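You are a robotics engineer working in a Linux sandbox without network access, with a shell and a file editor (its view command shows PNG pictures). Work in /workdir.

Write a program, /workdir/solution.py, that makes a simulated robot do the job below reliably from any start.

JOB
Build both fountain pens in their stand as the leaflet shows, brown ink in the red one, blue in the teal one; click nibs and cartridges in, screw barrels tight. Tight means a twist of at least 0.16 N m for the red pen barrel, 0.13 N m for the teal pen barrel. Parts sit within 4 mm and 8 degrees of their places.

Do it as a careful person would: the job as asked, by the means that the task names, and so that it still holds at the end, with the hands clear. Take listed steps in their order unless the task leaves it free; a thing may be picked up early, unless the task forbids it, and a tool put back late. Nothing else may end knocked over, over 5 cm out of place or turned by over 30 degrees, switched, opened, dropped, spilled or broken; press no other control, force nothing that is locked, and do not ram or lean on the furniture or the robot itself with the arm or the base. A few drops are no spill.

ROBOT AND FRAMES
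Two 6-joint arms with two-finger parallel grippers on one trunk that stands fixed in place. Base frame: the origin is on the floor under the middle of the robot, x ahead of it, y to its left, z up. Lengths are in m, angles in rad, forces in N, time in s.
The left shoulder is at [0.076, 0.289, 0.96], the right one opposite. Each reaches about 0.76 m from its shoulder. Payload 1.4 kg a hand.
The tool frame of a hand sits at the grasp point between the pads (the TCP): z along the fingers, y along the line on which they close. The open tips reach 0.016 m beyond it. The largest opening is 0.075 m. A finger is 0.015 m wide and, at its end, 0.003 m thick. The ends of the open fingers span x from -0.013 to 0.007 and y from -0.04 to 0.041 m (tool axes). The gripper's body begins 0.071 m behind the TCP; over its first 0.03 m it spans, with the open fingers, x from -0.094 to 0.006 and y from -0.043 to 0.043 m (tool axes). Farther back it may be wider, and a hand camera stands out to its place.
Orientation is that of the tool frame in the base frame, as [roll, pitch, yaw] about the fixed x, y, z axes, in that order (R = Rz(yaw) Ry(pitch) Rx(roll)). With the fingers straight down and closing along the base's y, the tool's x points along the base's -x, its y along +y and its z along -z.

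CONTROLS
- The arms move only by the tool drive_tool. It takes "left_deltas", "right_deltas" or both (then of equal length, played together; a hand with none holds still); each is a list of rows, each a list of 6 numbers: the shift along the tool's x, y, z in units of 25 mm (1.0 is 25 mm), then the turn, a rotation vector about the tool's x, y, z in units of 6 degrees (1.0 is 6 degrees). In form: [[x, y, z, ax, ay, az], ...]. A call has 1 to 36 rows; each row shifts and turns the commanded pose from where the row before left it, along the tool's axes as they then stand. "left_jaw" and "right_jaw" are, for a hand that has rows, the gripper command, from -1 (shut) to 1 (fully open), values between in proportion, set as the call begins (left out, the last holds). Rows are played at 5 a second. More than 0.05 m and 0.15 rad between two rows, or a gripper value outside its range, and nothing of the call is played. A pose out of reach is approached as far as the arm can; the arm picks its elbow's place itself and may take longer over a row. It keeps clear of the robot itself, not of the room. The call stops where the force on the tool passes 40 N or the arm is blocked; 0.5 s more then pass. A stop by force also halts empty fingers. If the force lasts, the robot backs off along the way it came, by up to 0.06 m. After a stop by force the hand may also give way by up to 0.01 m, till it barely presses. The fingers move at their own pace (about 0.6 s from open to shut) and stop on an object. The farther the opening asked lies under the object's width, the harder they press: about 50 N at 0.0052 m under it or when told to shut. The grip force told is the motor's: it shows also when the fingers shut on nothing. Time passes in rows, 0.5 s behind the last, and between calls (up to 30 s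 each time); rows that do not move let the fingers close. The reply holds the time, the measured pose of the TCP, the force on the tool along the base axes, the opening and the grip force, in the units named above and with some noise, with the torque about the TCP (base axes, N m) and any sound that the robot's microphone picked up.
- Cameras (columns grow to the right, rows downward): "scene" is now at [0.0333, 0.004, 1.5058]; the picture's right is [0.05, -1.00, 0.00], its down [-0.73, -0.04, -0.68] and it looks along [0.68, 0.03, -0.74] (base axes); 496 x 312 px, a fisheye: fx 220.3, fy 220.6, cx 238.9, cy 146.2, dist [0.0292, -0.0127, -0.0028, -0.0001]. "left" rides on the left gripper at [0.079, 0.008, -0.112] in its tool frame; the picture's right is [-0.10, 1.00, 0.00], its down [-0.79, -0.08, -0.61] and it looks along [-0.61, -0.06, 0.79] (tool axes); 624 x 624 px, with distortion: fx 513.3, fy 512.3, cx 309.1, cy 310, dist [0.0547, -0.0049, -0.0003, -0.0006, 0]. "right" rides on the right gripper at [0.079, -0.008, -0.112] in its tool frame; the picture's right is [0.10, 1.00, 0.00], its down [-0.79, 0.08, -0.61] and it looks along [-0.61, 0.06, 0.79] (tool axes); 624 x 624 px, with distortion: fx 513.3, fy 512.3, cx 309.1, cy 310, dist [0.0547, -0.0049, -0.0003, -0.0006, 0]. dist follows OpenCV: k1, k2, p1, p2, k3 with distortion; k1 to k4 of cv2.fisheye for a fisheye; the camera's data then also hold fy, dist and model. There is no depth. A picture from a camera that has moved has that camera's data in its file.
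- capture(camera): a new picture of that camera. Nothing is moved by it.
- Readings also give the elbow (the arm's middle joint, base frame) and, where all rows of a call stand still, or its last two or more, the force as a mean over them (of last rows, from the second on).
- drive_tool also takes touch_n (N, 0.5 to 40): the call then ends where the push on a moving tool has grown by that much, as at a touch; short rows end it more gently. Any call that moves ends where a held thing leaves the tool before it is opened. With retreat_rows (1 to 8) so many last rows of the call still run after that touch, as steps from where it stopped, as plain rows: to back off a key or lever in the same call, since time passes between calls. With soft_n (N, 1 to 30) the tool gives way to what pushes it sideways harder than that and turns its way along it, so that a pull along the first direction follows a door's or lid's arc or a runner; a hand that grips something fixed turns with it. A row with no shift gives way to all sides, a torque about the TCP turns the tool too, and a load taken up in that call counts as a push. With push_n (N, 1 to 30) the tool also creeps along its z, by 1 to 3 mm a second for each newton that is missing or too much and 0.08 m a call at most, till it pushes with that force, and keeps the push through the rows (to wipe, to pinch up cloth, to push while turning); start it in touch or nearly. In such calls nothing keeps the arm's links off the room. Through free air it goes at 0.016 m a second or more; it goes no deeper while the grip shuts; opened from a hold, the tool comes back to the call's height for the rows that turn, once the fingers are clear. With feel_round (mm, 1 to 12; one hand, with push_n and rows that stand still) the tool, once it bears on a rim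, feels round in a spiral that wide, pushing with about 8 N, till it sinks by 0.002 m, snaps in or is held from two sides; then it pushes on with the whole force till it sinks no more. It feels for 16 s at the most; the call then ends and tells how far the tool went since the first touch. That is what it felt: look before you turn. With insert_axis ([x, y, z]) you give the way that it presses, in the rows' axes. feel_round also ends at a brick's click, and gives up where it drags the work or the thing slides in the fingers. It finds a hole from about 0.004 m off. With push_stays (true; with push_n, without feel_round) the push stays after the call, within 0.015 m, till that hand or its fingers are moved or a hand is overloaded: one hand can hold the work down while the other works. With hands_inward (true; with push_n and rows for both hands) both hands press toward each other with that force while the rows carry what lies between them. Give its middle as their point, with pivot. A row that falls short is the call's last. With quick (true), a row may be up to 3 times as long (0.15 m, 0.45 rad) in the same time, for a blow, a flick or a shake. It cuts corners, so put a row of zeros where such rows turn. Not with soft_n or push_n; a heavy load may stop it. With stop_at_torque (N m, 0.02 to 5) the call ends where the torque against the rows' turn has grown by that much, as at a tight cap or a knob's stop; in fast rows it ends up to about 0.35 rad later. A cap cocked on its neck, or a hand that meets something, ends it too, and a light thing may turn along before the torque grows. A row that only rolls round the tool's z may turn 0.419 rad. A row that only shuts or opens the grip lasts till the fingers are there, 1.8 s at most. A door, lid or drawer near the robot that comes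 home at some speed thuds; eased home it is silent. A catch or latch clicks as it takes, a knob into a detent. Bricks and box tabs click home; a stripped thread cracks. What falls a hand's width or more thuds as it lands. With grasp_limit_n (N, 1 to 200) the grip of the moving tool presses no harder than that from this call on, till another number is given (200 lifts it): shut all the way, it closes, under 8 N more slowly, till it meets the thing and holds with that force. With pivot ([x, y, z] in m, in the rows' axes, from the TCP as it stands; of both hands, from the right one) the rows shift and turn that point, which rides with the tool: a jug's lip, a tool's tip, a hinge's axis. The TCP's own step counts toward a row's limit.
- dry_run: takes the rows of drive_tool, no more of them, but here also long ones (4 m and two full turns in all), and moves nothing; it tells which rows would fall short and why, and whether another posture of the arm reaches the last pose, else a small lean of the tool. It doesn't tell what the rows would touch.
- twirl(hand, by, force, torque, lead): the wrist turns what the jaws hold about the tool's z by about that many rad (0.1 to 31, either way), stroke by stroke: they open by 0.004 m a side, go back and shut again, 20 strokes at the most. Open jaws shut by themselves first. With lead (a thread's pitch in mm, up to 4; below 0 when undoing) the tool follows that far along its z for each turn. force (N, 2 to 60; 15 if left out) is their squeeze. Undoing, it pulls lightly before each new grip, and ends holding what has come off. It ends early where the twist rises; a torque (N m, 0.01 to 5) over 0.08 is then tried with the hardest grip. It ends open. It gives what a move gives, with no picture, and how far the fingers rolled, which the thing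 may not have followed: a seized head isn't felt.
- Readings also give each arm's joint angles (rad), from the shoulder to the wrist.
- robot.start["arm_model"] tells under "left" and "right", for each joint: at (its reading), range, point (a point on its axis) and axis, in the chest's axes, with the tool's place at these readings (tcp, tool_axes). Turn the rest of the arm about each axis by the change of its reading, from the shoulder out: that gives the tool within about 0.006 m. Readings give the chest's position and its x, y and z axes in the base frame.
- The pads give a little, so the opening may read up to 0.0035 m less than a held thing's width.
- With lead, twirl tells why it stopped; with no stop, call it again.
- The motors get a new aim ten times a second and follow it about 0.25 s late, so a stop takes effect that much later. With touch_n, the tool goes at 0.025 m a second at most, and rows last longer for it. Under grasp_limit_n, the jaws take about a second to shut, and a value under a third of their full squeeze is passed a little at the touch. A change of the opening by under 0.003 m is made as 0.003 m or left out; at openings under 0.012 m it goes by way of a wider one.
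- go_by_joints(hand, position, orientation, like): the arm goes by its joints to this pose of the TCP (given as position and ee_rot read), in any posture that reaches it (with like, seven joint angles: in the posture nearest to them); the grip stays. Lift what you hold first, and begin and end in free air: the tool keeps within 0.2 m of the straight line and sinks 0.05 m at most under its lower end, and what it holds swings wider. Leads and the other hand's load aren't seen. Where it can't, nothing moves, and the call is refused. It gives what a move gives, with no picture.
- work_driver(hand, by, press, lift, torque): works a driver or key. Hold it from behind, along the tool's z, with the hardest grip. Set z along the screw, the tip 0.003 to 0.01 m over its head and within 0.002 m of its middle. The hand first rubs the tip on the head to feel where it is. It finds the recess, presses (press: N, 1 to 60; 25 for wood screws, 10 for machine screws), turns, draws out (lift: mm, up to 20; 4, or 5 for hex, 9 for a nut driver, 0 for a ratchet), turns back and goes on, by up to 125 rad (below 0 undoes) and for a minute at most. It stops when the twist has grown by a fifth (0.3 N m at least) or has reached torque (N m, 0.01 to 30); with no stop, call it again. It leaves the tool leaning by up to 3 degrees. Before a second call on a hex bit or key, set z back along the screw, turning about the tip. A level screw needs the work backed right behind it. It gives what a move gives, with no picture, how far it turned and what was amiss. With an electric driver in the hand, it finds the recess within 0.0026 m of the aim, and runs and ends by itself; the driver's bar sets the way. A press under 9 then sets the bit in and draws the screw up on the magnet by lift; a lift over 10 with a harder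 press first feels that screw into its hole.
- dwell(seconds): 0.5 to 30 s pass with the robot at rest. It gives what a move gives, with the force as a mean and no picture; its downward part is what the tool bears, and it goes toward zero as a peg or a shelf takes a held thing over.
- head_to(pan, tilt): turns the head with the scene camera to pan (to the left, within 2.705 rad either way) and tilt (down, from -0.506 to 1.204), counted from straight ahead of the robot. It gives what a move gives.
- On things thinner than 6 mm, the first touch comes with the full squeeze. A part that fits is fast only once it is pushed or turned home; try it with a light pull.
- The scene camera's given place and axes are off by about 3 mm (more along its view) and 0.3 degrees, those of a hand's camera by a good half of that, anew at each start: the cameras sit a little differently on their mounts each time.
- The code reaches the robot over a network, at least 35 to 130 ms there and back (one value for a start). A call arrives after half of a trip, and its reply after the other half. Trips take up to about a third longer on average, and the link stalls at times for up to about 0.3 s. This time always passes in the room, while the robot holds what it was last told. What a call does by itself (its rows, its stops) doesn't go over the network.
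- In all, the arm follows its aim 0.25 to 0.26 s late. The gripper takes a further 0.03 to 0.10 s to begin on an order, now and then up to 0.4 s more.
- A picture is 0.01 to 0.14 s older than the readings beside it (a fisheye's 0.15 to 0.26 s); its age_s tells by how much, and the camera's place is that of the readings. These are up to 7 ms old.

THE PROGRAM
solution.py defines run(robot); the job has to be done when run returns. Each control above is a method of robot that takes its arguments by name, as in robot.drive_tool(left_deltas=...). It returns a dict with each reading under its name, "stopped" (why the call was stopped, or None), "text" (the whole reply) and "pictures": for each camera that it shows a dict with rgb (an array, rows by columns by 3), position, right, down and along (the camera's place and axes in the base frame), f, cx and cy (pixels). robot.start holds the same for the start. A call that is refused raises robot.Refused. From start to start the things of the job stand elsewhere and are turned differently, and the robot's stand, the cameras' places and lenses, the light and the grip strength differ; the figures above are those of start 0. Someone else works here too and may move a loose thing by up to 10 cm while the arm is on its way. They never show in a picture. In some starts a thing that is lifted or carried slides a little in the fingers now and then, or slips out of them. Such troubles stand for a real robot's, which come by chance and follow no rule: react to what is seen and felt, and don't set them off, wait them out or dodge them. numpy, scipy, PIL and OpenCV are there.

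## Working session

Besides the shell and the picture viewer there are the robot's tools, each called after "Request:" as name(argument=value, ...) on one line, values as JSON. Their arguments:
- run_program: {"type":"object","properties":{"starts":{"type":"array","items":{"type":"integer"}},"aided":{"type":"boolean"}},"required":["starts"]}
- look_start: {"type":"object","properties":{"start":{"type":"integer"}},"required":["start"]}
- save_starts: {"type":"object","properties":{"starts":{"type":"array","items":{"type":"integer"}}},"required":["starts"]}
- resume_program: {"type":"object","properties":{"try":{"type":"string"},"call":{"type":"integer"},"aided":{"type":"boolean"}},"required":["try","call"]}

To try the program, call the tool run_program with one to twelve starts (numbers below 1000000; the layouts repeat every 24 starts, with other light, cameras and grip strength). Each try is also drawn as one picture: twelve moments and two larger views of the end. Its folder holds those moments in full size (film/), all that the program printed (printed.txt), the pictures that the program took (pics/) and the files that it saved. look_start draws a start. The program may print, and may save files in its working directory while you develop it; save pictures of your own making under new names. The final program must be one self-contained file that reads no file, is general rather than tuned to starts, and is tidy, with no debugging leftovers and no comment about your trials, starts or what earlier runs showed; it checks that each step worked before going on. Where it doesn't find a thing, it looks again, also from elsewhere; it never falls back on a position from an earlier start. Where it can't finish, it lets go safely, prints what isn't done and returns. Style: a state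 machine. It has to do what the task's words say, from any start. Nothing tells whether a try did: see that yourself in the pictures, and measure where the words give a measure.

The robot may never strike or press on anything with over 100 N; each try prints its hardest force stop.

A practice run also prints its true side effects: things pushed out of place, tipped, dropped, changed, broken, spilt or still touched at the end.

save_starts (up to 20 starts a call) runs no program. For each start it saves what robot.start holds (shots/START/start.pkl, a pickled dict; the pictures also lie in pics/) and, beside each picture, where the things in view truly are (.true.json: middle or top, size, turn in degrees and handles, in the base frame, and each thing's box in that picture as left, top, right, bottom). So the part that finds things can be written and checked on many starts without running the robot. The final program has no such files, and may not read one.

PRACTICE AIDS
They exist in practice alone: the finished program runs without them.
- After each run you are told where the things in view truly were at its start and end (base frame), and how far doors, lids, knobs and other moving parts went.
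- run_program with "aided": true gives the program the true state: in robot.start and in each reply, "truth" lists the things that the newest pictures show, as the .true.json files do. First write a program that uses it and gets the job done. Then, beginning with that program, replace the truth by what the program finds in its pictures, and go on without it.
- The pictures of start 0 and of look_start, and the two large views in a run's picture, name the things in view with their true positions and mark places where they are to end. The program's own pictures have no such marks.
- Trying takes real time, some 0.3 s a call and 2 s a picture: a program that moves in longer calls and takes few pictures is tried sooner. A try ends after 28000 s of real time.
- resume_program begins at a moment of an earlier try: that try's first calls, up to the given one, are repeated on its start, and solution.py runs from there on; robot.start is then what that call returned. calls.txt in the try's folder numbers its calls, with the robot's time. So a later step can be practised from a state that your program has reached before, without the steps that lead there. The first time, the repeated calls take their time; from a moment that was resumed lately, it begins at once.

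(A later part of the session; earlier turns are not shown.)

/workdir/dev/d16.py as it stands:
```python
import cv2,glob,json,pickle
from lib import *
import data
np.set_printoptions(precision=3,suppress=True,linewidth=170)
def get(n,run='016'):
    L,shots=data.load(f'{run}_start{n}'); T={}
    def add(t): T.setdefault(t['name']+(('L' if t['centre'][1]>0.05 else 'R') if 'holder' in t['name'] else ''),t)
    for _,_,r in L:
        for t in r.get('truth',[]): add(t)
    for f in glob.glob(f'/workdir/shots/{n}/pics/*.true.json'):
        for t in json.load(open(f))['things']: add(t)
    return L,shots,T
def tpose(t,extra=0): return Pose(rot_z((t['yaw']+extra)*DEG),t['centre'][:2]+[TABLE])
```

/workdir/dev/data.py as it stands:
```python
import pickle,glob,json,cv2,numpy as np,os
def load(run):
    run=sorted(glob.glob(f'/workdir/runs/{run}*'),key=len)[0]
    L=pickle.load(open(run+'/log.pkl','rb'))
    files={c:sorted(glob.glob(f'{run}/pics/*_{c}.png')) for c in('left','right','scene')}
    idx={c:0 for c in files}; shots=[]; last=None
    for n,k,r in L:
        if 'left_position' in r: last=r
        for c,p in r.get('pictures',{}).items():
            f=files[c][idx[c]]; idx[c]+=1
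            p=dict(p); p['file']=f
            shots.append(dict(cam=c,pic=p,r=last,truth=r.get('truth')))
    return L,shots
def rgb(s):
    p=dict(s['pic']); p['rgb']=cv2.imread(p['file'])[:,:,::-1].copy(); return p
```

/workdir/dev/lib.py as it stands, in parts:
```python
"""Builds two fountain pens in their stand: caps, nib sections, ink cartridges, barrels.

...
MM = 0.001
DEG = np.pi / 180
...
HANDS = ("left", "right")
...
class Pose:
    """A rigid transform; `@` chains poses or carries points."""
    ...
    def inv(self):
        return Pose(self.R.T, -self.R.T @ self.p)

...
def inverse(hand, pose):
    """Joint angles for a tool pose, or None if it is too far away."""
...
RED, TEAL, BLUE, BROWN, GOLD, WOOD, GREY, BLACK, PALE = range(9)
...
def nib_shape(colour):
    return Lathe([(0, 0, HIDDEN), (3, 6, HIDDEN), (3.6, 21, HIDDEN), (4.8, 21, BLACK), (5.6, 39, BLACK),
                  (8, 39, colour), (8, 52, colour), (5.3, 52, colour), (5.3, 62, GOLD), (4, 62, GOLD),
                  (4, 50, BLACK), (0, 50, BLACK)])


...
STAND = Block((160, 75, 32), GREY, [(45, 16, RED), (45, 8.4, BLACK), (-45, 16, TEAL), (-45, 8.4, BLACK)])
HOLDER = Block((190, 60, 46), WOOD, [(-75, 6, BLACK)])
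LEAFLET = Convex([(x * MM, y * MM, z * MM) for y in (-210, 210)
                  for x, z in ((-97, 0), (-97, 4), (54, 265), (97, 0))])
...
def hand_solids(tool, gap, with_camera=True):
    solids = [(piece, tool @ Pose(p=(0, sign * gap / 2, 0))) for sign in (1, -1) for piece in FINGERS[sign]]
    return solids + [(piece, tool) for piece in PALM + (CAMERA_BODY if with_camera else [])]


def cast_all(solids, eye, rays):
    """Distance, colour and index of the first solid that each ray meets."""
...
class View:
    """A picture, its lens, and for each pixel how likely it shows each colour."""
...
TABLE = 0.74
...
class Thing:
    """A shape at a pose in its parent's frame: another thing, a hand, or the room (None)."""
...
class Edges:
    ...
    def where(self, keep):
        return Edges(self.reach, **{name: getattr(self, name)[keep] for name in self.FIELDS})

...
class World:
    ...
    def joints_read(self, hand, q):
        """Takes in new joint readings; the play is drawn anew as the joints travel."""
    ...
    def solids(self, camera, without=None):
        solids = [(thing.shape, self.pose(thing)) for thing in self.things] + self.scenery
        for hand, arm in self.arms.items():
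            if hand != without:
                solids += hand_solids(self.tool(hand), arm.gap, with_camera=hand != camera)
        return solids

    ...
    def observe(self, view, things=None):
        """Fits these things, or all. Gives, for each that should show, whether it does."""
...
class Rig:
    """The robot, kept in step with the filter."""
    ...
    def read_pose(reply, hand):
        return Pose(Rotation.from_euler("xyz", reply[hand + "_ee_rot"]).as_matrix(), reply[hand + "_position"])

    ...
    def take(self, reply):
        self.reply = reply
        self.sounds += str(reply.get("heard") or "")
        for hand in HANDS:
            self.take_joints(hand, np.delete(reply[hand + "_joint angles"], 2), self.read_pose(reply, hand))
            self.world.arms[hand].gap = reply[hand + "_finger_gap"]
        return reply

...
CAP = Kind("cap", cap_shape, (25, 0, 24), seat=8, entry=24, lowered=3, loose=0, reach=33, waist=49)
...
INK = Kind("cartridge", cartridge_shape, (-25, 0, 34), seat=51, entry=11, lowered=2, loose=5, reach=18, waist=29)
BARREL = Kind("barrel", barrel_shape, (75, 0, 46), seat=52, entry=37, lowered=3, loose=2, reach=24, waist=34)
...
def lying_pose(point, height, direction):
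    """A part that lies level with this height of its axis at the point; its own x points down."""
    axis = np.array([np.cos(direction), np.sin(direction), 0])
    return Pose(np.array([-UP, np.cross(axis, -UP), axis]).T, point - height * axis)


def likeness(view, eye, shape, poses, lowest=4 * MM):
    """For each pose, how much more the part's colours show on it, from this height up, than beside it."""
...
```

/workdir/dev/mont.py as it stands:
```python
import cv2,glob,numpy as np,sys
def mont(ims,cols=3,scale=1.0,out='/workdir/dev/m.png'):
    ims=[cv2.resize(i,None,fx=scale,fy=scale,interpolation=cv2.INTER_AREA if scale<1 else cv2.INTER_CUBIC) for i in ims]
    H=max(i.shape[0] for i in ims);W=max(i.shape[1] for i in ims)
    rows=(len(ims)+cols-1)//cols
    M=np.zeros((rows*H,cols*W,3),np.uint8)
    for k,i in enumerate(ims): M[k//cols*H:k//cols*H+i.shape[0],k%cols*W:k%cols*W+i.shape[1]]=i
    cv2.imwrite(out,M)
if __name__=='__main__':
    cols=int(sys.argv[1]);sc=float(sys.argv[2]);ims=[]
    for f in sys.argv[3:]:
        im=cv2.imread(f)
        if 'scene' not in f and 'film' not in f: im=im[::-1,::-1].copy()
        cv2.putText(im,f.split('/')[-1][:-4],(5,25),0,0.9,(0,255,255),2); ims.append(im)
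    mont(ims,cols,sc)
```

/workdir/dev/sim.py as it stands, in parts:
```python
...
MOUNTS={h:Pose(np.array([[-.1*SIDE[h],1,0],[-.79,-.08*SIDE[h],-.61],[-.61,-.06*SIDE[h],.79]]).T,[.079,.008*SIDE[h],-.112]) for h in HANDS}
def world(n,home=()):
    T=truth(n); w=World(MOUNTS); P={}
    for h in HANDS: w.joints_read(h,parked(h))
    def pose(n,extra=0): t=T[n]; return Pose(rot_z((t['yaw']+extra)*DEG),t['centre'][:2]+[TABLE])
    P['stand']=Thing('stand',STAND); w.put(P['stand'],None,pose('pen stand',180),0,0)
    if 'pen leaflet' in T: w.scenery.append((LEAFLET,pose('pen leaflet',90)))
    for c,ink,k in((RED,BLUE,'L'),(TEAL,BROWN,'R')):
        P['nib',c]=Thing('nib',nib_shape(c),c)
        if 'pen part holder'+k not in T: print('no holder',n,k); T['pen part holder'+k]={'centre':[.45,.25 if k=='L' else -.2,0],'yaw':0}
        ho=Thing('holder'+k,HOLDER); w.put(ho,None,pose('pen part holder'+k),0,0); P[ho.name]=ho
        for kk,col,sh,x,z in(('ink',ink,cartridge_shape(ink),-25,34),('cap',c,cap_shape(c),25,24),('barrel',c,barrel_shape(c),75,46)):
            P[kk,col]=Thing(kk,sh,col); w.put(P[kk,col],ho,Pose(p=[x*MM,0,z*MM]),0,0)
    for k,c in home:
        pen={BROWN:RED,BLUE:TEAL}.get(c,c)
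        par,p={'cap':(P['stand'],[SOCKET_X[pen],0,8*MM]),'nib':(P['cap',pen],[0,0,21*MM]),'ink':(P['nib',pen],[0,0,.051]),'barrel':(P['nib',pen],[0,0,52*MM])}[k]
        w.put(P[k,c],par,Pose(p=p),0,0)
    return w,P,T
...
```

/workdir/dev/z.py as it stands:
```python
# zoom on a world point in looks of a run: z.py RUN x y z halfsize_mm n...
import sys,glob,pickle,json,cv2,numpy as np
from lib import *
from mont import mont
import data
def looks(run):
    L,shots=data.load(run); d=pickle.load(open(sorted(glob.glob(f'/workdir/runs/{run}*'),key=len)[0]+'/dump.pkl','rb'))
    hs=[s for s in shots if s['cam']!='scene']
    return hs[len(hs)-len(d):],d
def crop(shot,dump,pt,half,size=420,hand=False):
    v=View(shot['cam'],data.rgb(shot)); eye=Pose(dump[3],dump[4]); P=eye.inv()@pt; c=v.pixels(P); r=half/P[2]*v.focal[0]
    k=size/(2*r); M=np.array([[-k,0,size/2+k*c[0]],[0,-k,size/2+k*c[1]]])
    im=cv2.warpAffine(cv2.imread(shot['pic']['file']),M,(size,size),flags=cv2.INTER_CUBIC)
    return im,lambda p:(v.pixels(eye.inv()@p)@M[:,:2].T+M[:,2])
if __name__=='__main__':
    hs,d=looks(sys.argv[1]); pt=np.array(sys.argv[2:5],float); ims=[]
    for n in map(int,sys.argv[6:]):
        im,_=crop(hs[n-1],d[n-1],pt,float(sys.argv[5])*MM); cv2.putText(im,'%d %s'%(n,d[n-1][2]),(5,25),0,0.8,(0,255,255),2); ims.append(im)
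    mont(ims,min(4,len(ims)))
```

```bash
cd /workdir/dev; export OMP_NUM_THREADS=1; cat > lab.py <<'E'
# labelled pixels from run 016 (true poses, fitted cameras)
from d16 import *
from sim import MOUNTS
def true_world(T,start):
    mounts={h:Rig.read_pose(start['r'],h).inv()@View(h,data.rgb(start[h])).given for h in HANDS}
    w=World(mounts); P={}
    def put(name,shape,pose,col=None):
        P[name]=Thing(name,shape,col); w.put(P[name],None,pose,0.3*DEG,0.4*MM,shape.centre[2])
    put('stand',STAND,tpose(T['pen stand'],180))
    if 'pen leaflet' in T: w.scenery.append((LEAFLET,tpose(T['pen leaflet'],90)))
    for k,c,ink,nm in(('L',RED,BLUE,'red'),('R',TEAL,BROWN,'teal')):
        if 'pen part holder'+k in T:
            hp=tpose(T['pen part holder'+k]); put('holder'+k,HOLDER,hp)
            for kind,col in((CAP,c),(INK,ink),(BARREL,c)): put(kind.name+str(col),kind.shape(col),hp@kind.slot,col)
        t=T.get(nm+' nib section')
        if t: put('nib'+str(c),nib_shape(c),lying_pose(np.array(t['centre']),.031,t['yaw']*DEG+NIBFLIP),c)
    return w,P
NIBFLIP=0
if __name__=='__main__':
    out=[]; ims=[]
    for n in range(12):
        L,shots,T=get(n)
        st={'r':L[0][2],**{s['cam']:s for s in shots[:3]}}
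        w,P=true_world(T,st)
        for s in shots[3:]:
            v=View(s['cam'],data.rgb(s))
            for h in HANDS:
                w.joints_read(h,inverse(h,Rig.read_pose(s['r'],h))); w.arms[h].gap=s['r'][h+'_finger_gap']
            seen=w.observe(v)
            print(n,s['cam'],{k.name:round(k.share,2) for k in seen})
            eye=w.eye(v); uv=np.mgrid[:v.size[1],:v.size[0]][::-1].reshape(2,-1).T
            d,c,i=cast_all(w.solids(v.camera),eye.p,v.rays(uv)@eye.R.T)
            rays=v.rays(uv)@eye.R.T; hit=eye.p+rays*((TABLE-eye.p[2])/np.minimum(rays[:,2],-1e-3))[:,None]
            out.append(dict(n=n,cam=s['cam'],pic=s['pic'],c=c.reshape(v.size[::-1]).astype(np.int8),i=i.reshape(v.size[::-1]).astype(np.int8),names=[t.name for t in w.things],seen={k.name:k.share for k in seen},hit=hit[:,:2].reshape(*v.size[::-1],2).astype(np.float16),eye=(eye.R,eye.p)))
    pickle.dump(out,open('/tmp/lab.pkl','wb'))
E
python3 lab.py 2>&1 | cut -c1-230
```

```text
0 scene {'stand': 0.6, 'barrel0': 0.57, 'barrel1': 1.0, 'nib1': 0.2, 'nib0': 0.19, 'holderR': 0.95, 'holderL': 1.0, 'cartridge2': 1.0, 'cartridge3': 0.12}
0 left {'stand': 1.0, 'barrel0': 0.98, 'holderL': 0.88, 'cap0': 0.97, 'cartridge2': 1.0}
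0 right {'stand': 1.0, 'barrel1': 0.87, 'holderR': 0.81, 'cap1': 0.58, 'cartridge3': 0.56}
0 scene {'stand': 0.66, 'barrel1': 0.95, 'barrel0': 0.61, 'nib0': 0.18, 'nib1': 0.19, 'holderR': 0.95, 'holderL': 1.0, 'cartridge2': 1.0, 'cartridge3': 1.0}
1 scene {'nib0': 0.09, 'stand': 0.51, 'barrel0': 0.51, 'barrel1': 0.7, 'nib1': 0.26, 'holderR': 0.93, 'holderL': 1.0, 'cartridge2': 1.0, 'cartridge3': 0.62}
1 left {'stand': 1.0, 'barrel0': 0.93, 'holderL': 0.85, 'nib1': 0.13, 'cap0': 0.86, 'cartridge2': 1.0}
1 right {'barrel1': 1.0, 'stand': 1.0, 'holderR': 0.77, 'cap1': 0.91, 'cartridge3': 0.65}
1 scene {'nib0': 0.2, 'stand': 0.55, 'barrel1': 0.75, 'barrel0': 0.44, 'nib1': 0.22, 'holderR': 0.97, 'holderL': 0.95, 'cartridge2': 1.0, 'cartridge3': 0.06}
2 scene {'stand': 0.56, 'nib0': 0.08, 'barrel1': 0.97, 'barrel0': 0.42, 'nib1': 0.22, 'holderR': 0.95, 'holderL': 1.0, 'cartridge3': 0.0, 'cartridge2': 1.0}
2 left {'barrel0': 0.78, 'holderL': 0.89, 'cap0': 0.67, 'nib1': 0.1, 'cartridge2': 1.0, 'stand': 0.96}
2 right {'stand': 1.0, 'barrel1': 1.0, 'holderR': 0.86, 'cap1': 0.72, 'cartridge3': 0.53, 'nib0': 0.0}
2 scene {'stand': 0.53, 'nib0': 0.05, 'barrel1': 0.97, 'barrel0': 0.43, 'nib1': 0.21, 'holderR': 1.0, 'holderL': 1.0, 'cartridge3': 0.53, 'cartridge2': 1.0}
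3 scene {'stand': 0.94, 'barrel0': 0.89, 'barrel1': 0.83, 'nib1': 0.26, 'nib0': 0.21, 'holderL': 1.0, 'holderR': 1.0, 'cartridge2': 0.83, 'cartridge3': 0.61}
3 left {'barrel0': 0.96, 'stand': 1.0, 'cap0': 0.79, 'holderL': 0.92, 'cartridge2': 1.0}
3 right {'barrel1': 0.98, 'holderR': 0.84, 'cap1': 0.81, 'stand': 1.0, 'nib0': 0.04, 'cartridge3': 0.6, 'nib1': 0.27}
3 scene {'stand': 0.57, 'barrel0': 0.94, 'barrel1': 0.94, 'nib1': 0.27, 'holderL': 1.0, 'holderR': 1.0, 'cartridge2': 1.0, 'nib0': 0.17, 'cartridge3': 0.17}
4 scene {'stand': 0.57, 'barrel0': 0.42, 'barrel1': 0.49, 'nib1': 0.3, 'nib0': 0.08, 'holderL': 1.0, 'holderR': 0.47, 'cartridge3': 0.44, 'cartridge2': 1.0}
4 left {'barrel0': 0.98, 'stand': 1.0, 'cap0': 0.88, 'nib1': 0.27, 'holderL': 0.87, 'nib0': 0.04, 'cartridge2': 1.0}
4 right {'barrel1': 0.96, 'stand': 1.0, 'cap1': 0.76, 'holderR': 0.74, 'cartridge3': 0.65}
4 scene {'stand': 0.62, 'barrel0': 0.37, 'barrel1': 0.89, 'nib1': 0.25, 'nib0': 0.08, 'holderL': 1.0, 'holderR': 1.0, 'cartridge2': 1.0, 'cartridge3': 0.35}
5 scene {'stand': 0.64, 'barrel1': 0.84, 'barrel0': 0.39, 'nib1': 0.12, 'nib0': 0.05, 'holderR': 1.0, 'holderL': 1.0, 'cartridge3': 0.59, 'cartridge2': 1.0}
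5 left {'barrel0': 1.0, 'holderL': 0.89, 'cap0': 0.9, 'nib0': 0.0, 'cartridge2': 1.0, 'nib1': 0.16}
5 right {'stand': 0.99, 'barrel1': 0.91, 'holderR': 0.82, 'cap1': 0.52, 'nib1': 0.36, 'cartridge3': 0.55}
5 scene {'stand': 0.62, 'barrel1': 0.97, 'barrel0': 0.4, 'nib1': 0.19, 'holderR': 1.0, 'holderL': 1.0, 'nib0': 0.11, 'cartridge3': 0.18, 'cartridge2': 1.0}
6 scene {'stand': 0.61, 'nib0': 0.04, 'barrel1': 0.97, 'barrel0': 0.41, 'nib1': 0.29, 'holderR': 1.0, 'holderL': 1.0, 'cartridge3': 0.0, 'cartridge2': 1.0}
6 left {'barrel0': 0.91, 'holderL': 0.92, 'cap0': 0.89, 'stand': 0.97, 'nib1': 0.19, 'cartridge2': 1.0}
6 right {'barrel1': 0.96, 'holderR': 0.86, 'cap1': 0.68, 'cartridge3': 0.89, 'stand': 0.97}
6 scene {'stand': 0.61, 'nib0': 0.07, 'barrel1': 0.97, 'barrel0': 0.41, 'nib1': 0.18, 'holderL': 0.71, 'holderR': 1.0, 'cartridge3': 0.0, 'cartridge2': 1.0}
7 scene {'stand': 0.58, 'barrel0': 0.62, 'barrel1': 0.81, 'nib0': 0.16, 'nib1': 0.08, 'holderR': 0.58, 'holderL': 1.0, 'cartridge3': 0.11, 'cartridge2': 1.0}
7 left {'stand': 1.0, 'barrel0': 0.94, 'holderL': 0.89, 'cap0': 0.84, 'cartridge2': 1.0}
7 right {'barrel1': 0.92, 'cap1': 0.53, 'holderR': 0.81, 'nib0': 0.03}
7 scene {'stand': 0.55, 'barrel1': 0.86, 'barrel0': 0.69, 'nib0': 0.18, 'nib1': 0.08, 'holderR': 1.0, 'holderL': 1.0, 'cartridge2': 1.0, 'cartridge3': 0.05}
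8 scene {'stand': 0.51, 'nib1': 0.06, 'nib0': 0.14, 'barrel0': 0.46, 'barrel1': 0.46, 'holderL': 1.0, 'holderR': 0.85, 'cartridge2': 0.89, 'cartridge3': 0.05}
8 left {'barrel0': 0.92, 'holderL': 0.92, 'cap0': 0.89, 'cartridge2': 1.0}
8 right {'barrel1': 0.83, 'holderR': 0.76, 'nib1': 0.06, 'cap1': 0.41, 'nib0': 0.0, 'cartridge3': 0.68}
8 scene {'stand': 0.49, 'nib1': 0.12, 'barrel0': 0.43, 'nib0': 0.11, 'barrel1': 0.51, 'holderL': 1.0, 'holderR': 0.65, 'cartridge2': 1.0, 'cartridge3': 0.0}
9 scene {'nib0': 0.07, 'stand': 0.55, 'nib1': 0.18, 'barrel0': 0.36, 'barrel1': 0.97, 'holderR': 1.0, 'cartridge3': 0.1, 'holderL': 1.0, 'cartridge2': 1.0}
9 left {'barrel0': 0.92, 'stand': 1.0, 'holderL': 0.89, 'cap0': 0.81, 'nib1': 0.15, 'nib0': 0.0, 'cartridge2': 1.0}
9 right {'barrel1': 0.9, 'holderR': 0.85, 'cap1': 0.57, 'nib0': 0.19}
9 scene {'nib0': 0.19, 'stand': 0.57, 'nib1': 0.17, 'barrel0': 0.38, 'barrel1': 0.94, 'holderR': 1.0, 'cartridge3': 0.05, 'holderL': 1.0, 'cartridge2': 1.0}
10 scene {'stand': 0.58, 'barrel0': 0.41, 'barrel1': 0.44, 'nib1': 0.21, 'holderL': 1.0, 'holderR': 0.5, 'nib0': 0.06, 'cartridge2': 1.0, 'cartridge3': 0.0}
10 left {'stand': 1.0, 'barrel0': 0.92, 'cap0': 0.69, 'holderL': 0.88, 'nib1': 0.37, 'cartridge2': 1.0}
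10 right {'stand': 1.0, 'barrel1': 0.98, 'holderR': 0.81, 'nib0': 0.1, 'cap1': 0.8, 'cartridge3': 0.71}
10 scene {'stand': 0.53, 'barrel0': 0.38, 'barrel1': 0.46, 'nib1': 0.17, 'holderL': 1.0, 'holderR': 0.58, 'cartridge3': 0.0, 'nib0': 0.06, 'cartridge2': 0.94}
11 scene {'stand': 0.57, 'nib0': 0.14, 'barrel1': 0.97, 'nib1': 0.13, 'holderR': 1.0, 'cartridge3': 0.61}
11 left {'stand': 0.97, 'nib0': 0.0, 'holderR': 0.44}
11 right {'stand': 0.98, 'barrel1': 0.84, 'holderR': 0.97, 'cap1': 0.9}
11 scene {'stand': 0.62, 'barrel1': 0.97, 'nib0': 0.18, 'nib1': 0.12, 'holderR': 0.95, 'cartridge3': 0.56}
```

```bash
cd /workdir/dev; export OMP_NUM_THREADS=1; sed -i 's/^NIBFLIP=0/NIBFLIP=np.pi/' lab.py; python3 lab.py 2>&1 | grep -o "^[0-9]* [a-z]*\|'nib.': [0-9.]*" | tr '\n' ' ' | sed 's/ \([0-9]* scene\)/\n\1/g' | head -30
cat > t.py <<'E'
import pickle,cv2,numpy as np
from mont import mont
D=pickle.load(open('/tmp/lab.pkl','rb')); ims=[]
for d in D:
    if d['cam']=='scene': continue
    for nm in('nib0','nib1'):
        if nm in d['seen']:
            m=d['i']==d['names'].index(nm); ys,xs=np.nonzero(m); 
            if len(xs)<900: continue
            im=cv2.imread(d['pic']['file']); c=np.array([xs.mean(),ys.mean()]); k=2.2
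            M=np.array([[-k,0,160+k*c[0]],[0,-k,160+k*c[1]]]); im=cv2.warpAffine(im,M,(320,320),flags=cv2.INTER_CUBIC)
            lab=cv2.warpAffine(np.where(m,d['c']+3,0).astype(np.uint8),M,(320,320),flags=cv2.INTER_NEAREST)
            e=cv2.morphologyEx(lab,cv2.MORPH_GRADIENT,np.ones((2,2),np.uint8))>0; e&=(np.add.outer(np.arange(320),np.arange(320))%4==0)
            im[e]=(255,0,255); cv2.putText(im,'%d %.2f'%(d['n'],d['seen'][nm]),(5,20),0,.6,(0,0,0),2); ims.append(im)
mont(ims[:12],4)
E
python3 t.py
```

```text
0 scene 'nib0': 0.11 'nib1': 0.92 0 left 'nib0': 0.0 0 right 'nib1': 0.5 'nib0': 0.05
0 scene 'nib1': 0.86 'nib0': 0.12
1 scene 'nib0': 0.16 'nib1': 0.87 1 left 'nib1': 0.81 1 right 'nib0': 0.04
1 scene 'nib0': 0.16 'nib1': 0.69
2 scene 'nib0': 0.07 'nib1': 0.68 2 left 'nib1': 0.62 'nib0': 0.0 2 right 'nib0': 0.04
2 scene 'nib0': 0.08 'nib1': 0.68
3 scene 'nib1': 0.94 'nib0': 0.12 3 left 3 right 'nib0': 0.03 'nib1': 0.79
3 scene 'nib1': 0.84 'nib0': 0.08
4 scene 'nib0': 0.22 'nib1': 0.54 4 left 'nib1': 0.97 'nib0': 0.0 4 right
4 scene 'nib0': 0.1 'nib1': 0.54
5 scene 'nib1': 0.54 'nib0': 0.15 5 left 'nib0': 0.03 'nib1': 1.0 5 right 'nib1': 0.65
5 scene 'nib1': 0.65 'nib0': 0.15
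6 scene 'nib0': 0.1 'nib1': 0.6 6 left 'nib1': 0.67 6 right
6 scene 'nib0': 0.08 'nib1': 0.41
7 scene 'nib0': 0.23 'nib1': 0.81 7 left 'nib1': 0.82 7 right
7 scene 'nib0': 0.18 'nib1': 0.8
8 scene 'nib1': 0.61 'nib0': 0.1 8 left 'nib1': 0.63 8 right 'nib0': 0.06 'nib1': 0.43
8 scene 'nib1': 0.6 'nib0': 0.07
9 scene 'nib0': 0.14 'nib1': 0.65 9 left 'nib1': 0.64 'nib0': 0.0 9 right 'nib0': 0.12
9 scene 'nib0': 0.23 'nib1': 0.47
10 scene 'nib1': 0.51 'nib0': 0.14 10 left 'nib1': 0.81 10 right 'nib0': 0.0
10 scene 'nib1': 0.59 'nib0': 0.15
11 scene 'nib0': 0.26 'nib1': 1.0 11 left 'nib0': 0.0 11 right
11 scene 'nib0': 0.14 'nib1': 0.96 
```

View /workdir/dev/m.png

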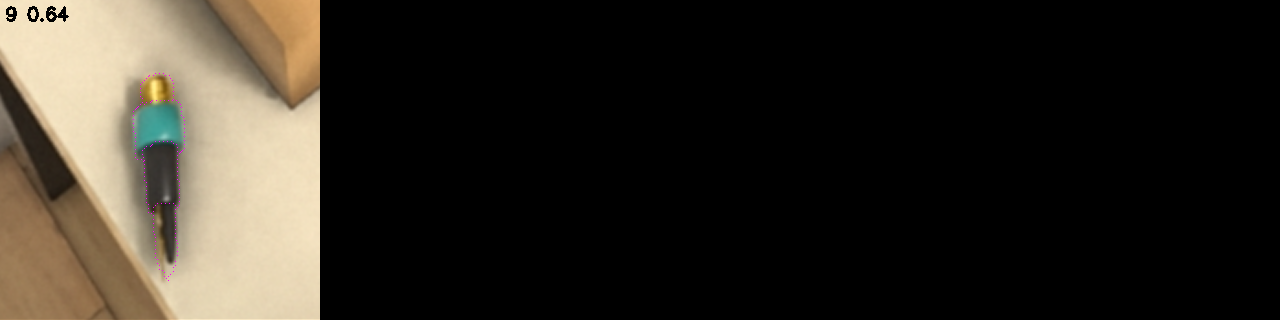

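```bash
cd /workdir/dev; export OMP_NUM_THREADS=1; cat > t.py <<'E'
from lab import *
for n in range(12):
    L,shots,T=get(n); s=shots[3]; v=View('scene',data.rgb(s)); t=T['red nib section']
    sh=nib_shape(RED); poses=[lying_pose(np.array(t['centre']),.031,(t['yaw']+d)*DEG) for d in range(0,360,10)]
    sc=likeness(v,v.given,sh,poses); print(n,t['yaw'],t['foot_top_z'],T['teal nib section']['foot_top_z'],sc.argmax()*10,sc.max().round(2))
E
python3 t.py
```

```text
0 -153.0 [0.738, 0.757] [0.74, 0.756] 80 0.29
1 -118.0 [0.738, 0.758] [0.74, 0.756] 10 0.09
2 -57.0 [0.738, 0.757] [0.74, 0.756] 270 0.26
3 -32.0 [0.738, 0.757] [0.74, 0.756] 90 0.2
4 -18.0 [0.74, 0.756] [0.74, 0.756] 230 0.14
5 31.0 [0.74, 0.756] [0.74, 0.756] 110 0.11
6 94.0 [0.738, 0.757] [0.74, 0.756] 110 0.15
7 126.0 [0.737, 0.759] [0.74, 0.756] 270 0.32
8 -102.0 [0.738, 0.757] [0.74, 0.756] 280 0.21
9 125.0 [0.738, 0.757] [0.74, 0.756] 260 0.18
10 -24.0 [0.738, 0.757] [0.74, 0.756] 270 0.21
11 128.0 [0.738, 0.757] [0.74, 0.756] 90 0.24
```

```bash
cd /workdir/dev; export OMP_NUM_THREADS=1; python3 - <<'E'
s=open('lab.py').read()
s=s.replace("t['yaw']*DEG+NIBFLIP),c)","(t['yaw']+(180 if c==TEAL else REDFLIP[n]))*DEG),c)").replace("def true_world(T,start):","def true_world(T,start,n):").replace("true_world(T,st)","true_world(T,st,n)")
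s=s.replace("NIBFLIP=np.pi","REDFLIP=[90,270,270,90,270,90,90,270,270,270,270,90]")
open('lab.py','w').write(s)
E
python3 lab.py 2>&1 | grep -o "^[0-9]* [a-z]*\|'nib0': [0-9.]*" | tr '\n' ' ' | sed 's/ \([0-9]* scene\)/\n\1/g' | paste - - 
cat > t.py <<'E'
from lab import *
from mont import mont
D=pickle.load(open('/tmp/lab.pkl','rb')); ims=[]
for d in D[::4]:
    im=cv2.imread(d['pic']['file']); m=d['i']==0; ys,xs=np.nonzero(m); c=np.array([xs.mean(),ys.mean()]); k=2.4
    M=np.array([[k,0,210-k*c[0]],[0,k,110-k*c[1]]]); ims.append(cv2.warpAffine(im,M,(420,220),flags=cv2.INTER_CUBIC))
mont(ims,3)
E
python3 t.py
```

```text
0 scene 'nib0': 0.57 0 left 0 right 'nib0': 0.71	0 scene 'nib0': 0.56
1 scene 'nib0': 0.1 1 left 1 right 'nib0': 0.15	1 scene 'nib0': 0.23
2 scene 'nib0': 0.71 2 left 'nib0': 0.98 2 right 'nib0': 0.67	2 scene 'nib0': 0.57
3 scene 'nib0': 0.38 3 left 3 right 'nib0': 0.61	3 scene 'nib0': 0.44
4 scene 'nib0': 0.63 4 left 'nib0': 0.94 4 right	4 scene 'nib0': 0.61
5 scene 'nib0': 0.48 5 left 'nib0': 0.79 5 right	5 scene 'nib0': 0.59
6 scene 'nib0': 0.54 6 left 6 right	6 scene 'nib0': 0.58
7 scene 'nib0': 0.41 7 left 7 right	7 scene 'nib0': 0.5
8 scene 'nib0': 0.41 8 left 8 right 'nib0': 0.72	8 scene 'nib0': 0.52
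9 scene 'nib0': 0.46 9 left 'nib0': 0.78 9 right 'nib0': 0.6	9 scene 'nib0': 0.42
10 scene 'nib0': 0.12 10 left 10 right 'nib0': 0.81	10 scene 'nib0': 0.16
11 scene 'nib0': 0.11 11 left 'nib0': 0.17 11 right	11 scene 'nib0': 0.17 
```

View /workdir/dev/m.png

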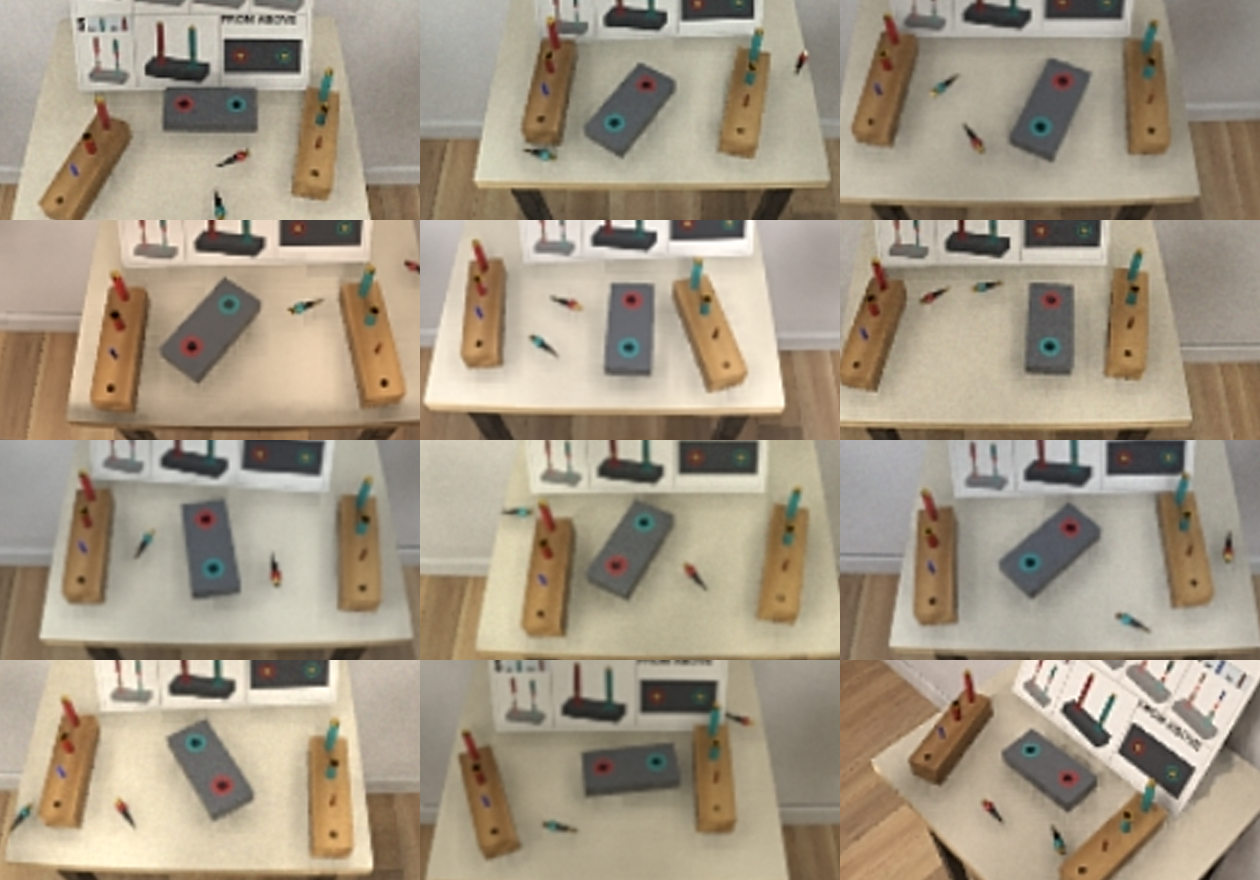

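```bash
cd /workdir/dev; export OMP_NUM_THREADS=1; sed -i 's/^REDFLIP=.*/REDFLIP=[90,90,270,90,270,90,90,270,270,270,90,270]/' lab.py; python3 lab.py >/dev/null
cat > col.py <<'E'
from lab import *
D=pickle.load(open('/tmp/lab.pkl','rb')); S=[]
NAMES='RED TEAL BLUE BROWN GOLD WOOD GREY BLACK PALE'.split()
for d in D:
    p=dict(d['pic']); p['rgb']=cv2.imread(p['file'])[:,:,::-1].copy(); v=View(d['cam'],p); sc=d['cam']=='scene'
    k=np.ones((3,3) if sc else (5,5),np.uint8)
    for i,nm in enumerate(d['names']):
        if not sc and d['seen'].get(nm,0)<0.5: continue
        for c in range(8):
            m=((d['i']==i)&(d['c']==c)).astype(np.uint8)
            e=cv2.erode(m,k if not(sc and c in(0,1,2,3,4,7)) else np.array([[0,1,0],[1,1,1],[0,1,0]],np.uint8))>0
            if sc and c in(2,3,4,7) and not e.any(): e=cv2.erode(m,np.ones((2,2),np.uint8))>0
            if e.any(): S.append((sc,d['n'],nm.rstrip('0123LR'),c,v.features[e],v.likely[:,e].T))
    h=d['hit'].astype(float); m=(cv2.erode((d['i']<0).astype(np.uint8),np.ones((7,7),np.uint8))>0)&(np.abs(h[...,1]-0.0)<0.2)&(h[...,0]>0.36)&(h[...,0]<0.55)
    if m.any() and d['n']!=11: S.append((sc,d['n'],'table',8,v.features[m][::5],v.likely[:,m].T[::5]))
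pickle.dump(S,open('/tmp/S.pkl','wb'))
for sc in(True,False):
    for c in range(9):
        for nm in sorted({s[2] for s in S if s[3]==c}):
            q=[s for s in S if s[0]==sc and s[3]==c and s[2]==nm]
            if not q: continue
            f=np.vstack([s[4] for s in q]); l=np.vstack([s[5] for s in q]).mean(0); o=np.argsort(-l)[:3]
            print('scene' if sc else 'hand ',NAMES[c].ljust(5),nm.ljust(9),len(f),np.median(f,0).round(2),((np.percentile(f,84,0)-np.percentile(f,16,0))/2).round(2),' '.join('%s %.2f'%(NAMES[i],l[i]) for i in o))
E
python3 col.py
```

```text
scene RED   barrel    432 [ 0.77 -0.21 -0.55] [0.1  0.09 0.12] BROWN 0.50 RED 0.47 WOOD 0.02
scene RED   cap       134 [ 0.82 -0.38 -0.64] [0.09 0.07 0.09] BROWN 0.83 RED 0.16 WOOD 0.01
scene RED   nib       79 [ 0.55 -0.19 -0.51] [0.08 0.07 0.13] BROWN 0.45 RED 0.28 WOOD 0.19
scene RED   stand     46 [ 0.53 -0.02 -0.49] [0.04 0.01 0.06] RED 0.77 BROWN 0.15 WOOD 0.05
scene TEAL  barrel    499 [-0.48 -0.11 -0.67] [0.14 0.04 0.14] TEAL 0.83 BLACK 0.07 GREY 0.04
scene TEAL  cap       159 [-0.31 -0.17 -0.82] [0.1  0.03 0.11] TEAL 0.52 BLACK 0.22 GREY 0.15
scene TEAL  nib       82 [-0.33 -0.1  -0.52] [0.07 0.03 0.13] TEAL 0.68 GREY 0.10 BLACK 0.08
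scene TEAL  stand     48 [-0.43 -0.03 -0.53] [0.03 0.01 0.08] TEAL 0.91 BLUE 0.05 BLACK 0.02
scene BLUE  cartridge 50 [ 0.23  0.09 -0.74] [0.03 0.1  0.13] GREY 0.27 BLACK 0.22 RED 0.15
scene BROWN cartridge 36 [ 0.36 -0.55 -0.53] [0.05 0.07 0.1 ] WOOD 0.77 BROWN 0.14 GOLD 0.09
scene GOLD  barrel    90 [ 0.12 -0.45 -0.39] [0.1  0.06 0.13] WOOD 0.65 GOLD 0.16 PALE 0.15
scene GOLD  cap       6 [ 0.64 -0.51 -0.71] [0.13 0.09 0.05] BROWN 0.80 WOOD 0.09 GOLD 0.04
scene GOLD  nib       56 [ 0.11 -0.31 -0.48] [0.08 0.09 0.2 ] PALE 0.40 WOOD 0.38 GOLD 0.09
scene WOOD  holder    24759 [ 0.25 -0.42 -0.34] [0.03 0.03 0.14] WOOD 0.91 GOLD 0.06 BROWN 0.01
scene GREY  stand     12209 [-0.01 -0.02 -0.78] [0.02 0.02 0.07] GREY 0.86 PALE 0.08 BLACK 0.04
scene BLACK cap       56 [ 0.41 -0.92 -1.08] [0.14 0.25 0.3 ] GOLD 0.56 BROWN 0.30 WOOD 0.12
scene BLACK holder    60 [ 0.37 -0.78 -0.81] [0.07 0.18 0.17] GOLD 0.41 WOOD 0.34 BROWN 0.25
scene BLACK nib       110 [ 0.08 -0.19 -1.15] [0.13 0.05 0.2 ] BLACK 0.46 GREY 0.25 WOOD 0.09
scene BLACK stand     165 [-0.51 -0.01 -1.3 ] [0.82 0.04 0.23] TEAL 0.51 RED 0.40 BROWN 0.05
scene PALE  table     8717 [ 0.04 -0.14 -0.08] [0.01 0.01 0.08] PALE 0.97 WOOD 0.01 GREY 0.01
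hand  RED   barrel    6986 [ 1.01 -0.09 -0.38] [0.09 0.08 0.14] RED 0.93 BROWN 0.07 TEAL 0.00
hand  RED   cap       2858 [ 1.04 -0.17 -0.42] [0.07 0.05 0.11] RED 0.90 BROWN 0.10 TEAL 0.00
hand  RED   nib       758 [ 0.81 -0.02 -0.22] [0.12 0.04 0.12] RED 0.90 BROWN 0.07 WOOD 0.01
hand  RED   stand     328 [ 0.85  0.01 -0.22] [0.07 0.02 0.04] RED 0.97 BROWN 0.03 TEAL 0.00
hand  TEAL  barrel    6853 [-0.76 -0.03 -0.6 ] [0.19 0.04 0.19] TEAL 0.95 BLACK 0.02 BLUE 0.01
hand  TEAL  cap       2384 [-0.64 -0.06 -0.7 ] [0.15 0.04 0.17] TEAL 0.92 BLACK 0.04 BLUE 0.02
hand  TEAL  nib       1023 [-0.74 -0.   -0.38] [0.15 0.03 0.14] TEAL 0.98 BLUE 0.02 BLACK 0.00
hand  TEAL  stand     220 [-0.79 -0.   -0.33] [0.06 0.03 0.06] TEAL 0.94 GREY 0.04 BLACK 0.01
hand  BLUE  cartridge 906 [-0.24  0.8  -0.29] [0.05 0.04 0.13] BLUE 1.00 BLACK 0.00 GREY 0.00
hand  BROWN cartridge 591 [ 0.5  -0.52 -0.64] [0.02 0.06 0.14] BROWN 0.63 WOOD 0.34 GOLD 0.02
hand  GOLD  barrel    1154 [ 0.17 -0.81 -0.14] [0.03 0.11 0.1 ] GOLD 0.78 WOOD 0.20 PALE 0.01
hand  GOLD  cap       347 [ 0.31 -1.06 -0.38] [0.06 0.14 0.09] GOLD 0.96 BROWN 0.02 WOOD 0.02
hand  GOLD  nib       419 [ 0.23 -0.93 -0.4 ] [0.1  0.23 0.2 ] GOLD 0.79 WOOD 0.14 PALE 0.04
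hand  WOOD  holder    276001 [ 0.23 -0.38 -0.28] [0.03 0.04 0.21] WOOD 0.89 GOLD 0.07 PALE 0.02
hand  GREY  stand     80807 [-0.01  0.01 -0.72] [0.02 0.05 0.16] GREY 0.85 PALE 0.09 BLACK 0.05
hand  BLACK cap       369 [ 0.11 -0.12 -2.37] [0.09 0.17 0.23] BLACK 0.88 GOLD 0.05 WOOD 0.02
hand  BLACK holder    949 [ 0.29 -0.47 -1.2 ] [0.06 0.08 0.4 ] WOOD 0.56 GOLD 0.24 BROWN 0.14
hand  BLACK nib       1178 [ 0.01  0.   -1.23] [0.02 0.03 0.25] GREY 0.62 BLACK 0.33 PALE 0.04
hand  BLACK stand     688 [-0.03  0.05 -1.56] [0.04 0.03 0.26] BLACK 0.74 GREY 0.24 TEAL 0.01
hand  PALE  table     51750 [ 0.02 -0.08 -0.  ] [0.01 0.03 0.07] PALE 0.96 GREY 0.02 WOOD 0.01
```

```bash
cd /workdir/dev; export OMP_NUM_THREADS=1; cat > col2.py <<'E'
from lib import *
from z import looks
import data,pickle,sys
np.set_printoptions(precision=2,suppress=True,linewidth=170)
NAMES='RED TEAL BLUE BROWN GOLD WOOD GREY BLACK PALE'.split()
def shape_of(nm):
    if nm.startswith('stand'): return STAND
    if nm.startswith('holder'): return HOLDER
    if nm=='peg': return None
    col=int(nm[-1]) if nm[-1].isdigit() else {'red':RED,'teal':TEAL,'blue':BLUE,'brown':BROWN}[nm.split()[0]]
    for k,f in(('cap',cap_shape),('nib',nib_shape),('ink',cartridge_shape),('cartr',cartridge_shape),('barrel',barrel_shape)):
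        if k in nm: return f(col)
def samples(run,every=1):
    hs,D=looks(run)
    for s,d in list(zip(hs,D))[::every]:
        v=View(s['cam'],data.rgb(s)); eye=Pose(d[3],d[4]); th=[t for t in d[5] if shape_of(t[0])]
        solids=[(shape_of(t[0]),Pose(t[1],t[2])) for t in th]
        for h,(R,p,g) in d[6].items(): solids+=hand_solids(Pose(R,p),g,h!=s['cam'])
        uv=np.mgrid[:624:3,:624:3][::-1].reshape(2,-1).T
        _,c,i=cast_all(solids,eye.p,v.rays(uv)@eye.R.T); c=c.reshape(208,208); i=i.reshape(208,208)
        for j,t in enumerate(th):
            if t[3]<0.6: continue
            for col in range(8):
                e=cv2.erode(((i==j)&(c==col)).astype(np.uint8),np.ones((3,3),np.uint8))>0
                if e.sum()>5: yield (t[0].rstrip('0123LR').split(' ',1)[-1][:3],col,v.features[::3,::3][e],v.likely[:,::3,::3][:,e].T,d[0])
if __name__=='__main__':
    S=[x for r in sys.argv[1:] for x in samples(r)]
    for c in range(8):
        for nm in sorted({s[0] for s in S if s[1]==c}):
            q=[s for s in S if s[1]==c and s[0]==nm]; f=np.vstack([s[2][::max(1,len(s[2])//100)] for s in q]); l=np.mean([s[3].mean(0) for s in q],0); o=np.argsort(-l)[:3]
            print(NAMES[c].ljust(5),nm,len(q),np.median(f,0),(np.percentile(f,84,0)-np.percentile(f,16,0))/2,np.percentile(f[:,2],[3,97]),' '.join('%s %.2f'%(NAMES[i],l[i]) for i in o))
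E
python3 - <<'E'
import pickle,glob
for r in('009','011','012','013','019'):
    d=pickle.load(open(glob.glob(f'/workdir/runs/{r}*')[0]+'/dump.pkl','rb')); print(r,len(d),len(d[0]),d[-1][5][0][0],len(d[-1][5][0]))
E
python3 col2.py 011 012 013 019
```

```text
009 32 7 stand 3
011 19 7 stand 3
012 21 7 stand 3
013 16 7 stand 3
019 11 7 stand 4Traceback (most recent call last):
  File "/workdir/dev/col2.py", line 27, in <module>
    S=[x for r in sys.argv[1:] for x in samples(r)]
                                        ~~~~~~~^^^
  File "/workdir/dev/col2.py", line 18, in samples
    for h,(R,p,g) in d[6].items(): solids+=hand_solids(Pose(R,p),g,h!=s['cam'])
          ^^^^^^^
ValueError: not enough values to unpack (expected 3, got 2)
```

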